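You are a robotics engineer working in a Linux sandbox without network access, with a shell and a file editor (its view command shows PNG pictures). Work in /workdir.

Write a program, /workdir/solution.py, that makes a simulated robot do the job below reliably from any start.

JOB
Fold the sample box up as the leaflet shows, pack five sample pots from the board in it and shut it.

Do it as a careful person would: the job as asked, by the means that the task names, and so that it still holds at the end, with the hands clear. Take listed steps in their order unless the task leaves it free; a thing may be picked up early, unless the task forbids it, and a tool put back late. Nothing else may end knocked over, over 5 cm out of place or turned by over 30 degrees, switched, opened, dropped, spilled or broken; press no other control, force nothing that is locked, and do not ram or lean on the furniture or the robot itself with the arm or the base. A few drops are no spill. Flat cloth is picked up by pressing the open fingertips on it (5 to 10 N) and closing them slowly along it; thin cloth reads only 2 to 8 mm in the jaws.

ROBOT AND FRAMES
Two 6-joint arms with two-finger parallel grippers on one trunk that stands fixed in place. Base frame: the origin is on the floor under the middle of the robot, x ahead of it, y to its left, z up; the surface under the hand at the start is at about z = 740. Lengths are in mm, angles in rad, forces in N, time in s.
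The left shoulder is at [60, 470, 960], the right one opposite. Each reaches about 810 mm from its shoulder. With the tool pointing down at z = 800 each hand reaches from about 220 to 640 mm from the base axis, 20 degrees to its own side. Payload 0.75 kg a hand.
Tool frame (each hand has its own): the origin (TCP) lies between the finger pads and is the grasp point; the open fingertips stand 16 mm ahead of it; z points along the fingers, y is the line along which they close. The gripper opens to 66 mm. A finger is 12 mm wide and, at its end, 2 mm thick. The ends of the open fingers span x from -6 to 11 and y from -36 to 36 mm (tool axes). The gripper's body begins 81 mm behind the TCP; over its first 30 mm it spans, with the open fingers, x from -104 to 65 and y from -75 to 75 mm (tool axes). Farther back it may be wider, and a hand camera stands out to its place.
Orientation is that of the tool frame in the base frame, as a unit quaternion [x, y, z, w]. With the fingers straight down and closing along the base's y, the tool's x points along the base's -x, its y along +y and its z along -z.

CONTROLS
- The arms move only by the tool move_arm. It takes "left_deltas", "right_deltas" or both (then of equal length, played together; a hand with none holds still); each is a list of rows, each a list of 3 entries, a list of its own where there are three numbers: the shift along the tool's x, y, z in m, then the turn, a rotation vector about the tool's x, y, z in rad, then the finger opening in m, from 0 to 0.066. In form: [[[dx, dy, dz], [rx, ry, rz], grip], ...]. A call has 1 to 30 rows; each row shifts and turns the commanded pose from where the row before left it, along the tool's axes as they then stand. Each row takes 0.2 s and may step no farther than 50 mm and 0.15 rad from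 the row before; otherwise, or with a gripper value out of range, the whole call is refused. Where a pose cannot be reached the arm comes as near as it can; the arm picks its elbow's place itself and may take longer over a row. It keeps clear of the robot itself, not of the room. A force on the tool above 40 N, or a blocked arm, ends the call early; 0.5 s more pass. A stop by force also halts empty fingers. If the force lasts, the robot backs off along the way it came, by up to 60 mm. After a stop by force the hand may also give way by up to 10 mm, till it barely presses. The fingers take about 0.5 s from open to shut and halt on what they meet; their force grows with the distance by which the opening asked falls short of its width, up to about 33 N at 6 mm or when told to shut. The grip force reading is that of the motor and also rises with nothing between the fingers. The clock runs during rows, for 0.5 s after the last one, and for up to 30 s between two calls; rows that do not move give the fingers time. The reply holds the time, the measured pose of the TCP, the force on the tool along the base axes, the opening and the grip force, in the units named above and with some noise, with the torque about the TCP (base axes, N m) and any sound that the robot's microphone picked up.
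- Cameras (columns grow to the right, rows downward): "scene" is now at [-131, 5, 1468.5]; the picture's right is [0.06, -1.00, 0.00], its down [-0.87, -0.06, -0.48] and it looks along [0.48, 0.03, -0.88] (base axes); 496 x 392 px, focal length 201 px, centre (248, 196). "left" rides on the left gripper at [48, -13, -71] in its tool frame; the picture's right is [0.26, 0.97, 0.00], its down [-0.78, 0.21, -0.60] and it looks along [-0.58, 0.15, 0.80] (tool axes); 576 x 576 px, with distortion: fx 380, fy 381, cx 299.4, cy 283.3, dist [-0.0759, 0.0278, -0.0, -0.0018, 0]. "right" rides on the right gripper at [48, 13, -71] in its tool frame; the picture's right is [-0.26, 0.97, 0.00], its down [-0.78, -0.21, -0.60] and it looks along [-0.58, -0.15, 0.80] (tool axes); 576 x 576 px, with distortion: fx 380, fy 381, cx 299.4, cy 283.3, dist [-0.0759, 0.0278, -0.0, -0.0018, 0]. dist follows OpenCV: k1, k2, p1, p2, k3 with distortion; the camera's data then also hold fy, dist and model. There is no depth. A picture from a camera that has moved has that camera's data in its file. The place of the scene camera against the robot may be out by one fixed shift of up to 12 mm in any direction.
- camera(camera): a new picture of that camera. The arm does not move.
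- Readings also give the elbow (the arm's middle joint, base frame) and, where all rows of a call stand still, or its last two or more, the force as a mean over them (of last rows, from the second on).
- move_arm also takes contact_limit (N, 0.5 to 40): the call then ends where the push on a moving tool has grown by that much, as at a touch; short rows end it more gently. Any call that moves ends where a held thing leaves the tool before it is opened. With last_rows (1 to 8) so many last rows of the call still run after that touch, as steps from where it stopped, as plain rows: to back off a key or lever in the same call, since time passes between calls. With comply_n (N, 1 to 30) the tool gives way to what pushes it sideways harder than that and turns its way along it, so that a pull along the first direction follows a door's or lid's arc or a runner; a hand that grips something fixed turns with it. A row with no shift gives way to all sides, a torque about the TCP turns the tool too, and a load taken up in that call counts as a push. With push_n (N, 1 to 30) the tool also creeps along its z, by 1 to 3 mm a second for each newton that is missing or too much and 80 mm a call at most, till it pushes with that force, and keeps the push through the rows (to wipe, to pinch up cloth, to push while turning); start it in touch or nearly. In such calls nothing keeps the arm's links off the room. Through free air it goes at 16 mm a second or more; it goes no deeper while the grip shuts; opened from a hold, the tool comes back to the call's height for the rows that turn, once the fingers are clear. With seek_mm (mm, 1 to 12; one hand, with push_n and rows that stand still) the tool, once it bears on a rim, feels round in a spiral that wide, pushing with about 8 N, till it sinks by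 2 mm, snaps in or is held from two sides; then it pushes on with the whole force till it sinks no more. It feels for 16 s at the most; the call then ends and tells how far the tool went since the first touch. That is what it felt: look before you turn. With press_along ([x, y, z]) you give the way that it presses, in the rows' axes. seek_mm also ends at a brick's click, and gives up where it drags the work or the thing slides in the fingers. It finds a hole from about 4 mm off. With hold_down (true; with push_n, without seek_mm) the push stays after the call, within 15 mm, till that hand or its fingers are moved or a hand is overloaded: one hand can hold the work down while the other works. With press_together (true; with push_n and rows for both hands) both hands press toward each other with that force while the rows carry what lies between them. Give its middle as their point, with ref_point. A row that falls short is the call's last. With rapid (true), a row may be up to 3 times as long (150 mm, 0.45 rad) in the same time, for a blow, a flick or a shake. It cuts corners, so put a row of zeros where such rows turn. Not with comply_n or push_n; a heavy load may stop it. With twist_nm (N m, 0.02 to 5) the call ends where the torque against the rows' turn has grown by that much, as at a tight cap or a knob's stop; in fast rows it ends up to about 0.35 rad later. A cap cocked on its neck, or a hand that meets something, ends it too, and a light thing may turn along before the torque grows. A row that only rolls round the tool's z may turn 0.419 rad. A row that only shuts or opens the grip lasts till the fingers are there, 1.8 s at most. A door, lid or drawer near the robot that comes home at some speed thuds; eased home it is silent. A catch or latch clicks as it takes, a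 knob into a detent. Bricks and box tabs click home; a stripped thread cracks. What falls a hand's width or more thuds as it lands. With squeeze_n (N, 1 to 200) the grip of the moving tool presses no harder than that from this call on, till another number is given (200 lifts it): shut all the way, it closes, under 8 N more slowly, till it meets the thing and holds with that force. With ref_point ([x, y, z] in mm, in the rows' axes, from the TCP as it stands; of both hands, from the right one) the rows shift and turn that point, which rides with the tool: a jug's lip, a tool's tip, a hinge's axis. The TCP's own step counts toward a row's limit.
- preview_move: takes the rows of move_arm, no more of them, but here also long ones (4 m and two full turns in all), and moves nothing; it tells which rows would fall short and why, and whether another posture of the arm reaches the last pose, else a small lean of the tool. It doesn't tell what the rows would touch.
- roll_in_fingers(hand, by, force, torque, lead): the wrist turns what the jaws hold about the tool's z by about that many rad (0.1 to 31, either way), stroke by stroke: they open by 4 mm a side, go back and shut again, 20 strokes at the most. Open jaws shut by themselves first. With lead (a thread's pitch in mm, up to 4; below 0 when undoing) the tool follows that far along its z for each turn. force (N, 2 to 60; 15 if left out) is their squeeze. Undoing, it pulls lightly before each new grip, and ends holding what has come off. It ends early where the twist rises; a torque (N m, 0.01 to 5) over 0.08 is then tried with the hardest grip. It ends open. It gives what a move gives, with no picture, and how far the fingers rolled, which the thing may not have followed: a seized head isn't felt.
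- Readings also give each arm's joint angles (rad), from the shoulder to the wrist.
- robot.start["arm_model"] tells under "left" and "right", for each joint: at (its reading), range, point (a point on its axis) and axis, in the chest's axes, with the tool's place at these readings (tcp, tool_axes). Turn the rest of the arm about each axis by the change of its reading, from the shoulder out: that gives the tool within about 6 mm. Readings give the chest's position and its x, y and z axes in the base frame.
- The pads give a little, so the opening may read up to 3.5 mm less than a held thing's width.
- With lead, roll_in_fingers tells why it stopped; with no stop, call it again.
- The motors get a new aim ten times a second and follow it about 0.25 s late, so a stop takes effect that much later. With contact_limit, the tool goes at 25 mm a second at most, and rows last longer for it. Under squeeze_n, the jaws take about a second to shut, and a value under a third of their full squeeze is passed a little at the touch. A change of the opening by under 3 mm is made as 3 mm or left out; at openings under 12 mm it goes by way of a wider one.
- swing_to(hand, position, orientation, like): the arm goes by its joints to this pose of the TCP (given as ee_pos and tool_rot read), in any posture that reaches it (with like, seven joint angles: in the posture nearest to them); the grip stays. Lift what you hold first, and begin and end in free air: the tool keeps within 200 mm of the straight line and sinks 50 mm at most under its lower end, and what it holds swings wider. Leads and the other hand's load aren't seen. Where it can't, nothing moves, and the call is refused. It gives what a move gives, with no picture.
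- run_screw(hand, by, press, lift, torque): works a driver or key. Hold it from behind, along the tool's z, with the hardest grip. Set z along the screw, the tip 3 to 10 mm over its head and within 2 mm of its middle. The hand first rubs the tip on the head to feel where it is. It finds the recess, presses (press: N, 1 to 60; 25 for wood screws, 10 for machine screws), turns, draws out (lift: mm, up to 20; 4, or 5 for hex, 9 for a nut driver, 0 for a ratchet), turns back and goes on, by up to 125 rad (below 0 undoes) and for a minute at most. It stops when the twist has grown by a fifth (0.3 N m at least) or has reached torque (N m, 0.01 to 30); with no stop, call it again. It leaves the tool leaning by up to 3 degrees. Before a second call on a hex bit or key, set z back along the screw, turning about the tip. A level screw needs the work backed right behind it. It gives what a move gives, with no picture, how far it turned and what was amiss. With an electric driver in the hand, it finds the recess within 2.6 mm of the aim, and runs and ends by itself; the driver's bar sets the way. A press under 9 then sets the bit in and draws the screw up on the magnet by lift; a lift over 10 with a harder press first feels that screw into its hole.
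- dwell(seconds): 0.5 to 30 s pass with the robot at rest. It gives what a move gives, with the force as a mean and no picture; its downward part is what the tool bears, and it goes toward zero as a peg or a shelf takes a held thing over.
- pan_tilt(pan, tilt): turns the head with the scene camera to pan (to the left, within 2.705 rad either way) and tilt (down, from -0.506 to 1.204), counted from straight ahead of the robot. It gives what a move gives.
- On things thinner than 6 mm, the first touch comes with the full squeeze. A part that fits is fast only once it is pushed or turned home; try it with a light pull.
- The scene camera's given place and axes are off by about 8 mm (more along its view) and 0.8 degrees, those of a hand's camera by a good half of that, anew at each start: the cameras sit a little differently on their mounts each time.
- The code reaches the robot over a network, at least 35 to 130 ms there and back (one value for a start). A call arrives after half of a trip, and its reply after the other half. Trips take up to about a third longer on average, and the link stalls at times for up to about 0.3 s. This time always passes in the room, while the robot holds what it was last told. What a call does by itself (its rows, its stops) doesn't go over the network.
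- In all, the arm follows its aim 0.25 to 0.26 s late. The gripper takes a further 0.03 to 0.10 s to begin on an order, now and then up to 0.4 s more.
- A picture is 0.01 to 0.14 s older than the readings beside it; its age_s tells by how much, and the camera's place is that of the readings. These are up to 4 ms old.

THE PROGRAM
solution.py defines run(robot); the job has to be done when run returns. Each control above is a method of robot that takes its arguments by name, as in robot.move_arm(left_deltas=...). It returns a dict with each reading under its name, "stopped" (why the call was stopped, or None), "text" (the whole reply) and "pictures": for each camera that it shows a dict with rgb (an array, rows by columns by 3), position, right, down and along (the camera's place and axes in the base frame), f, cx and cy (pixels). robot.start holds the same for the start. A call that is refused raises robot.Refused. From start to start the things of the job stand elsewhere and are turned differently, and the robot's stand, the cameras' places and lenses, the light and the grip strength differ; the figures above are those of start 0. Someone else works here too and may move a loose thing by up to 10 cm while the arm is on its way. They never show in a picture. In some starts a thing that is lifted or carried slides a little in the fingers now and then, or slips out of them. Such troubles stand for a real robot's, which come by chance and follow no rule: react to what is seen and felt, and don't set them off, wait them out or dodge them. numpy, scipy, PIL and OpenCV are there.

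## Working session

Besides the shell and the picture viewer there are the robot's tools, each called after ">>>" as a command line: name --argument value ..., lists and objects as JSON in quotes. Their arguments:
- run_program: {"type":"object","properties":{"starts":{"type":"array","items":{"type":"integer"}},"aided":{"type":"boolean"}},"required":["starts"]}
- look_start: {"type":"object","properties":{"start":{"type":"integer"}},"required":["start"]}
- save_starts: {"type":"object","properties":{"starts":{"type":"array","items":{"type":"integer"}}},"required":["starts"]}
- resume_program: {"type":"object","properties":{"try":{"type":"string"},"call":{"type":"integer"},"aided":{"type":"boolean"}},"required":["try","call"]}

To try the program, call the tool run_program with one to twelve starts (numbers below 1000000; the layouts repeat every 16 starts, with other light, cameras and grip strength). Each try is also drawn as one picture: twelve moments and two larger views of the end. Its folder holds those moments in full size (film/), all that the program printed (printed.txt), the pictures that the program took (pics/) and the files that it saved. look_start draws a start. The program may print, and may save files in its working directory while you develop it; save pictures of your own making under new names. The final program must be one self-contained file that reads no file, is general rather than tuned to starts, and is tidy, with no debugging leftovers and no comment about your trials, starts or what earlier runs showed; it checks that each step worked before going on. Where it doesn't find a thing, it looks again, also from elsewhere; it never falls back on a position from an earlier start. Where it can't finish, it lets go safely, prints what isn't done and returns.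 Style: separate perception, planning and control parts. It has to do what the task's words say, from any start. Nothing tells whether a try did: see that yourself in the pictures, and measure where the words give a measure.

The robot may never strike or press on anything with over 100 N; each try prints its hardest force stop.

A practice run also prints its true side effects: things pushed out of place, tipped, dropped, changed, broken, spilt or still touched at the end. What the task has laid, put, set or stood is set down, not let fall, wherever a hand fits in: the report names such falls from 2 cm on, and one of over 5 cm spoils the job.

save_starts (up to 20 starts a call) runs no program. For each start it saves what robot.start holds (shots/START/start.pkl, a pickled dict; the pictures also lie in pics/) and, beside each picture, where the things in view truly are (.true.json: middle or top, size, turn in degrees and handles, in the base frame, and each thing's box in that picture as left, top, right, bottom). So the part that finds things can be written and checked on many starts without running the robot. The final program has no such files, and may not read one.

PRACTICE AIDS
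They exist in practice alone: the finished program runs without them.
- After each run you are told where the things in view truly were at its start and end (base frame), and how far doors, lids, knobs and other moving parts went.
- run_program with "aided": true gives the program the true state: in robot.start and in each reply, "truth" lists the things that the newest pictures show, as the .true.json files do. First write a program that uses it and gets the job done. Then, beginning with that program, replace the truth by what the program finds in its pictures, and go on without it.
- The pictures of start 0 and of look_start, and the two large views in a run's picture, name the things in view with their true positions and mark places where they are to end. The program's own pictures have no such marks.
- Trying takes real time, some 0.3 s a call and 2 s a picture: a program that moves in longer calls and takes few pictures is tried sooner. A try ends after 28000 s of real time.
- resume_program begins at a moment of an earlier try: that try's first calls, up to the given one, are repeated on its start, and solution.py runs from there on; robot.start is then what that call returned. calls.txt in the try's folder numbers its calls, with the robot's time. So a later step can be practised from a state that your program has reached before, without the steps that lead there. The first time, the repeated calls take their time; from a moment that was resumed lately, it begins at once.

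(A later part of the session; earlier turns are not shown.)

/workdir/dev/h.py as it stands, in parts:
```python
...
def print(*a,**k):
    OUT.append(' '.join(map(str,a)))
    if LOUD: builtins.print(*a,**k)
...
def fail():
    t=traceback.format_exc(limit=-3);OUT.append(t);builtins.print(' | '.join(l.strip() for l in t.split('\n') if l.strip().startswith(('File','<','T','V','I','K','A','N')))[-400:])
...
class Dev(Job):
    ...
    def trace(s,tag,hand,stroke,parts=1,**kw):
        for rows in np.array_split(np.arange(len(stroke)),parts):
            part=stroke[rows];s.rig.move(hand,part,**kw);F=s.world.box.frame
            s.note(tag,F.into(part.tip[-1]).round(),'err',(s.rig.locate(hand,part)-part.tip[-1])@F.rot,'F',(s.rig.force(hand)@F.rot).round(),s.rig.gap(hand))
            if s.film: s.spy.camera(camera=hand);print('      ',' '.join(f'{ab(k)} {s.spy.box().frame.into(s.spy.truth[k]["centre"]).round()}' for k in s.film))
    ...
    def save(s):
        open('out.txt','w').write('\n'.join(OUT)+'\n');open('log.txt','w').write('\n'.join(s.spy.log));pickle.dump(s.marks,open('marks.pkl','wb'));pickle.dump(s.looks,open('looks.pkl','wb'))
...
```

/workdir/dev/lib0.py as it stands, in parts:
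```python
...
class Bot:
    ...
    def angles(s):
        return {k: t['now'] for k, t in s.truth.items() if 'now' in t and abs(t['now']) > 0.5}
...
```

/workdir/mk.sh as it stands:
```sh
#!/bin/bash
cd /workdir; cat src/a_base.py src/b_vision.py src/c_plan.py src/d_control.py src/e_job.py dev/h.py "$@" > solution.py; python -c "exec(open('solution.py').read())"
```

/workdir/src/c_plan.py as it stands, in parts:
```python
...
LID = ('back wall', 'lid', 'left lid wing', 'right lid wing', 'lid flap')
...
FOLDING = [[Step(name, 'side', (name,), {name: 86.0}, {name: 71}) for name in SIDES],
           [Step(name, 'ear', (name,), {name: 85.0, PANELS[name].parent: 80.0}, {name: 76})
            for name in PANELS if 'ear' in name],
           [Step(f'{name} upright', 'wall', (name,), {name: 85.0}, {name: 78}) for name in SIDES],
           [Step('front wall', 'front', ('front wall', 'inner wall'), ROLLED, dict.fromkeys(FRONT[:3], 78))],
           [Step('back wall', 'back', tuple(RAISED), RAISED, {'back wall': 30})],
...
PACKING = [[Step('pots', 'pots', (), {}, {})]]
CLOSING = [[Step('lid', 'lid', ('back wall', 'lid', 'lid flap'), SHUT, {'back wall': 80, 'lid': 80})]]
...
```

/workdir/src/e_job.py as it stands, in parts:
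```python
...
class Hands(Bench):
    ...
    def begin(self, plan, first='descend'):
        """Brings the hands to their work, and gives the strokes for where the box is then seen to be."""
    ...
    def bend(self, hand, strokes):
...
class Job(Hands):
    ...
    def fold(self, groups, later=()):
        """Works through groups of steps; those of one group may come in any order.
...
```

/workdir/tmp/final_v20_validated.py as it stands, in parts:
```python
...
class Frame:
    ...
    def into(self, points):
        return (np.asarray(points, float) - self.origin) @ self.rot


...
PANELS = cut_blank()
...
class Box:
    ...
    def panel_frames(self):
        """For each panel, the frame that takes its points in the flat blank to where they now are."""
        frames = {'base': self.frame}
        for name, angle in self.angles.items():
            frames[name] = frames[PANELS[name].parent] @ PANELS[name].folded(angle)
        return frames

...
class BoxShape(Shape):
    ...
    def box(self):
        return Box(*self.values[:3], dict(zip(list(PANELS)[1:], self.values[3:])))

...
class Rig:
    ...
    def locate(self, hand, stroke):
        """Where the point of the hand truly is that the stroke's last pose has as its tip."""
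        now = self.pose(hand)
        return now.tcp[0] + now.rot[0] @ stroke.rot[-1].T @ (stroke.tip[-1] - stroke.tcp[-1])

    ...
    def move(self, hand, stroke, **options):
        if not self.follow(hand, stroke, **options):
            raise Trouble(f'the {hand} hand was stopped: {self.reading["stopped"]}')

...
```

```bash
cd /workdir && grep -n "^3[7-9][0-9] " runs/126_start100/log.txt | cut -c1-120 | sed -n 1,25p; cat > dev/l9.py <<'EOF'
class Dev7(Dev):
  def fold_wing(self, plan, step):
        rig, hand = self.rig, plan.hand
        strokes = self.begin(plan)
        rig.move(hand, strokes['descend'])
        if 'around' in strokes:
            self.bend(hand, strokes)
            rig.move(hand, strokes['around'])
        P=strokes['push'];rig.move(hand,P[:6])
        for i in range(6,len(P)):
            self.trace('push',hand,P[[i]]);self.spy.camera(camera=hand);t=self.spy.box();C=t.panel_frames()['lid']@PANELS[step.name].frame
            print('     in lid',C.into(rig.locate(hand,P[[i]])),[t.angles[n] for n in LID])
        raise KeyboardInterrupt
def run(robot):
    j=Dev7(robot);t=time.time()
    try: j.fold(FOLDING,PACKING+CLOSING)
    except BaseException: fail()
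    finally: j.save()
EOF
./mk.sh dev/l9.py
```

```text
9:370 move_arm l [561.4 123.2 760.5] F[-7.  5. 10.] g0.0 4
10:371 move_arm l [561.6 123.3 760.4] F[-3.  2. 25.] g0.0 2
11:372 move_arm r [ 541.  -111.3  838.1] F[-4. -2.  2.] g66.0 4
12:373 move_arm r [ 543.5 -109.   841.6] F[-1.  0. -3.] g2.0 6
13:374 move_arm r [511.2 -69.4 848.9] F[ 6.  7. -4.] g2.2 25
14:375 dwell  0
15:376 move_arm r [534.5 -78.1 861.9] F[-7. -6.  0.] g2.0 11
16:377 move_arm r [521.1 -92.7 917.2] F[ 7.  5. -0.] g34.0 6
17:378 move_arm r [ 549.6 -152.7  859.5] F[ 7.  2. -3.] g40.0 11
18:379 move_arm r [ 545.4 -128.4  849.7] F[ 7.  2. -3.] g40.0 4
19:380 move_arm r [ 527.6 -111.5  849.3] F[ 6.  2. -3.] g40.0 4
20:381 move_arm r [ 521.3 -107.8  850.3] F[ 8. -1. -2.] g33.0 4
21:382 move_arm r [ 522.1 -106.8  851.9] F[ 5. -2. -3.] g22.4 3
22:383 move_arm r [ 522.4 -106.3  852.3] F[10. -1. -3.] g13.8 3
23:384 move_arm r [497.2 -81.3 850.1] F[ 5.  3. -2.] g0.0 4
24:385 dwell  0
25:386 move_arm l [551.  128.  838.4] F[ 6. -3. -2.] g17.9 12
26:387 swing_to  0
27:388 move_arm r [ 491.5 -118.4  923.9] F[ 4.  2. -1.] g17.9 12
28:389 swing_to  0
29:390 move_arm r [ 253.8 -467.2 1036.7] F[4. 0. 2.] g17.9 14
30:391 move_arm l [552.2 100.5 994.5] F[ 7. -5.  2.] g66.0 29
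31:392 move_arm l [ 545.8   96.7 1039. ] F[ 2. -2. -2.] g66.0 9
32:393 dwell  0
33:394 camera  0
```

>>> resume_program --try "125_start100" --call 361 --aided true

```text
start 100: the program ran to its end; ended at 1014 s after 42 calls; force stops 0; side effects: sample box is still touched; sample box lid is still touched; sample box left dust is still touched; picture: runs/127_start100/film.png
truly, at the start (base frame, mm): sample box middle [350.0, 170.0, 741.0], turned -4.0 degrees; sample pot middle [398.0, -191.0, 761.0], turned 113.0 degrees; sample box inside top [350.0, 171.0, 743.0], turned -4.0 degrees; sample pot middle [347.0, -258.0, 761.0], turned 147.0 degrees; sample pot middle [295.0, -326.0, 761.0], turned -179.0 degrees; sample pot middle [257.0, -244.0, 761.0], turned 164.0 degrees; sample pot middle [309.0, -176.0, 761.0], turned 130.0 degrees; sample box inner wall middle [339.0, 16.0, 741.0], turned to -0.0 degrees (shut 90.0, open 0.0); sample box wall top middle [341.0, 43.0, 741.0], turned to -0.0 degrees (shut 90.0, open 0.0); sample box front wall middle [343.0, 71.0, 741.0], turned to -0.0 degrees (shut 90.0, open 0.0); sample box left front ear middle [217.0, 80.0, 741.0], turned to -0.0 degrees (shut 90.0, open 0.0); sample box right front ear middle [468.0, 60.0, 741.0], turned to -0.0 degrees (shut 90.0, open 0.0); sample box left side middle [225.0, 179.0, 741.0], turned to 0.0 degrees (shut 90.0, open 0.0); board middle [315.0, -234.0, 744.0], turned 143.0 degrees; sample box right side middle [476.0, 160.0, 741.0], turned to 0.0 degrees (shut 90.0, open 0.0); sample box back wall middle [358.0, 268.0, 741.0], turned to -0.0 degrees (shut 90.0, open 0.0)
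truly, at the end (base frame, mm): sample box middle [573.0, 112.0, 741.0], turned 135.0 degrees; sample pot middle [396.0, -194.0, 761.0], turned 114.0 degrees; sample box inside top [572.0, 110.0, 743.0], turned 135.0 degrees; sample pot middle [346.0, -262.0, 761.0], turned 147.0 degrees; sample pot middle [295.0, -330.0, 761.0], turned -179.0 degrees; sample pot middle [256.0, -248.0, 761.0], turned 164.0 degrees; sample pot middle [307.0, -180.0, 761.0], turned 130.0 degrees; sample box left lid wing middle [542.0, -63.0, 841.0], turned to 77.3 degrees (shut 90.0, open 0.0); sample box inner wall middle [620.0, 159.0, 767.0], turned to 97.3 degrees (shut 90.0, open 0.0); sample box back wall middle [509.0, 47.0, 759.0], turned to 45.8 degrees (shut 90.0, open 0.0); sample box front wall middle [625.0, 164.0, 766.0], turned to 89.5 degrees (shut 90.0, open 0.0); sample box wall top middle [623.0, 162.0, 791.0], turned to 81.8 degrees (shut 90.0, open 0.0); sample box right back ear middle [469.0, 112.0, 766.0], turned to 86.0 degrees (shut 90.0, open 0.0); sample box right side middle [501.0, 183.0, 766.0], turned to 89.2 degrees (shut 90.0, open 0.0); sample box left back ear middle [575.0, 7.0, 766.0], turned to 85.6 degrees (shut 90.0, open 0.0); sample box left side middle [645.0, 40.0, 766.0], turned to 88.8 degrees (shut 90.0, open 0.0)
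truly, parts that move: sample box inner wall turns from 90 (shut) to 0 (open) degrees: -0 at the start, -0 to 97.3 on the way, 97.3 at the end; sample box wall top turns from 90 (shut) to 0 (open) degrees: -0 at the start, -0 to 81.8 on the way, 81.8 at the end; sample box front wall turns from 90 (shut) to 0 (open) degrees: -0 at the start, -0 to 89.5 on the way, 89.5 at the end; sample box left front ear turns from 90 (shut) to 0 (open) degrees: -0 at the start, -0 to -0 on the way, -0 at the end; sample box right front ear turns from 90 (shut) to 0 (open) degrees: -0 at the start, -0 to -0 on the way, -0 at the end; sample box left side turns from 90 (shut) to 0 (open) degrees: 0 at the start, 0 to 88.9 on the way, 88.8 at the end; sample box right side turns from 90 (shut) to 0 (open) degrees: 0 at the start, 0 to 89.3 on the way, 89.2 at the end; sample box back wall turns from 90 (shut) to 0 (open) degrees: -0 at the start, -0 to 48.8 on the way, 45.8 at the end
Traceback (most recent call last): | File "solution.py", line 3016, in run | File "solution.py", line 2779, in fold | File "solution.py", line 3013, in fold_wing | KeyboardInterrupt
```

```bash
cd /workdir && grep -v "   fit" runs/127_start100/out.txt | cut -c1-170; python -c "
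import glob,cv2,numpy as np
f=sorted(glob.glob('runs/127_start100/pics/*right.png'))[-8:];print(f)
im=[cv2.resize(cv2.imread(x),(400,400)) for x in f]
cv2.imwrite('tmp/a.png',np.vstack([np.hstack(im[:4]),np.hstack(im[4:])]))"
```

```text
/workdir/runs/126_start100/marks.pkl
resume before left lid wing'' 950.2 950.2
  plan left lid wing right 20 0.0
== before left lid wing''' call 361 t 950 573,113,136 RS:89 RFE:90 RBE:85 FW:90 WT:82 IW:97 BW:41 LF:4 LS:89 LFE:90 LBE:85
   the flap is no 2.0 | 573,113,136 LLW:9
   the flap has l 2.2 | 573,112,136 LID:-3 LF:-16 LLW:132
   sunk | 573,112,135 BW:45 LID:-5 LLW:82
   left | 573,112,135 BW:42 LLW:77
   push [-113.  177.  117.] err [-1.9  0.1 -3.2] F [-2. -6. -3.] 40.0 | 573,112,135 
     in lid [-21.2   4.4  33.6] [42.4, -4.8, 77.3, 0.5, -16.5]
   push [-107.  177.  117.] err [-2.1  0.1 -2.2] F [-3. -6. -3.] 40.0 | 573,112,135 
     in lid [-15.    5.1  34.3] [42.4, -4.8, 77.4, 0.5, -16.5]
   push [-101.  177.  117.] err [-7.2  1.1 -3. ] F [-3. -6. -3.] 40.0 | 573,112,135 
     in lid [-14.2   5.8  30.9] [43.0, -4.8, 77.4, 0.5, -16.5]
   push [-95. 178. 116.] err [-7.2  1.1 -2.6] F [-3. -6. -3.] 36.9 | 573,112,135 BW:49
     in lid [-8.2  8.9 16.2] [48.8, -4.8, 77.4, 0.5, -16.5]
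   push [-89. 178. 116.] err [-13.2   1.7  -2.2] F [-6. -5. -3.] 37.1 | 573,112,135 
     in lid [-8.2  9.6 15.4] [48.8, -4.8, 77.3, 0.5, -16.5]
   push [-86. 178. 115.] err [-15.6   2.4  -3. ] F [-5. -4. -3.] 33.0 | 573,112,135 
     in lid [-8.1  9.2 15.5] [48.1, -4.8, 77.3, 0.5, -16.5]
   push [-84. 179. 115.] err [-18.    3.   -3.6] F [-4. -3. -2.] 28.9 | 573,112,135 
     in lid [-8.1  9.1 15.7] [47.5, -4.8, 77.3, 0.5, -16.5]
   push [-81. 179. 114.] err [-20.4   2.2  -3.7] F [-4. -3. -3.] 25.8 | 573,112,135 
     in lid [-8.   8.4 15.6] [47.5, -4.8, 77.3, 0.5, -16.5]
   push [-79. 179. 114.] err [-22.7   2.4  -3.3] F [-6. -3. -3.] 21.8 | 573,112,135 
     in lid [-7.8  8.7 15.7] [47.3, -4.8, 77.3, 0.5, -16.5]
   push [-75. 181. 112.] err [-25.9   2.1  -2.8] F [-7. -3. -2.] 18.9 | 573,112,135 BW:47
     in lid [-7.7  8.6 15.9] [46.7, -4.8, 77.3, 0.5, -16.5]
   push [-72. 182. 111.] err [-29.1   1.6  -2.1] F [-8. -5. -2.] 15.6 | 573,112,135 
     in lid [-7.5  8.5 16. ] [46.2, -4.8, 77.3, 0.5, -16.5]
   push [-69. 183. 109.] err [-32.3   2.   -2.3] F [-8. -5. -3.] 15.8 | 573,112,135 
     in lid [-7.4  8.4 14.5] [45.8, -4.8, 77.3, 0.5, -16.5]
Traceback (most recent call last):
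  File "solution.py", line 3016, in run
    try: j.fold(FOLDING,PACKING+CLOSING)
         ~~~~~~^^^^^^^^^^^^^^^^^^^^^^^^^
  File "solution.py", line 2779, in fold
    getattr(self, 'fold_' + step.kind)(plan, step)
    ~~~~~~~~~~~~~~~~~~~~~~~~~~~~~~~~~~^^^^^^^^^^^^
  File "solution.py", line 3013, in fold_wing
    raise KeyboardInterrupt
KeyboardInterrupt

['runs/127_start100/pics/444_right.png', 'runs/127_start100/pics/446_right.png', 'runs/127_start100/pics/448_right.png', 'runs/127_start100/pics/450_right.png', 'runs/127_start100/pics/452_right.png', 'runs/127_start100/pics/454_right.png', 'runs/127_start100/pics/456_right.png', 'runs/127_start100/pics/458_right.png']
```

View /workdir/tmp/a.png

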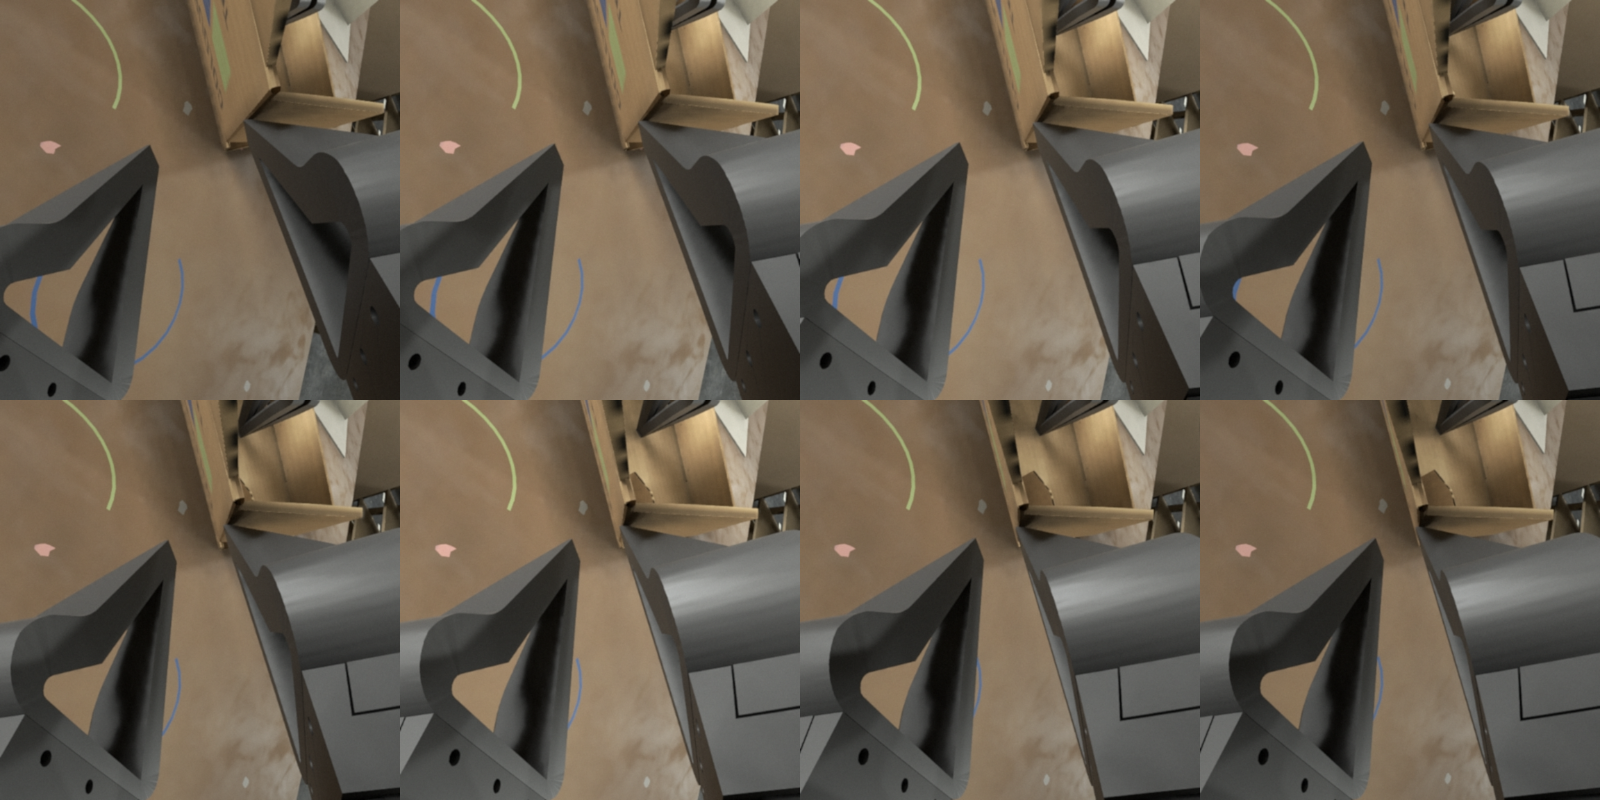

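```bash
cd /workdir && ls && wc -l src/* && ls runs | tail -5
```

```text
cam.py
dev
ed.py
edgeres.py
errfit.py
errfit2.py
final.py
fing.py
fing2.py
flatfit.py
geo_truth.py
ident.py
ident2.py
ident3.py
ident4.py
kin0.py
lay.py
mk.sh
mm.py
mont.py
mosaic.py
o.sh
pics
rect.py
runs
servo.py
shape.py
shots
solution.py
src
start0
tmp
   505 src/a_base.py
   535 src/b_vision.py
  1006 src/c_plan.py
   173 src/d_control.py
   675 src/e_job.py
  2894 total
123_start100
124_start100
125_start100
126_start100
127_start100
```

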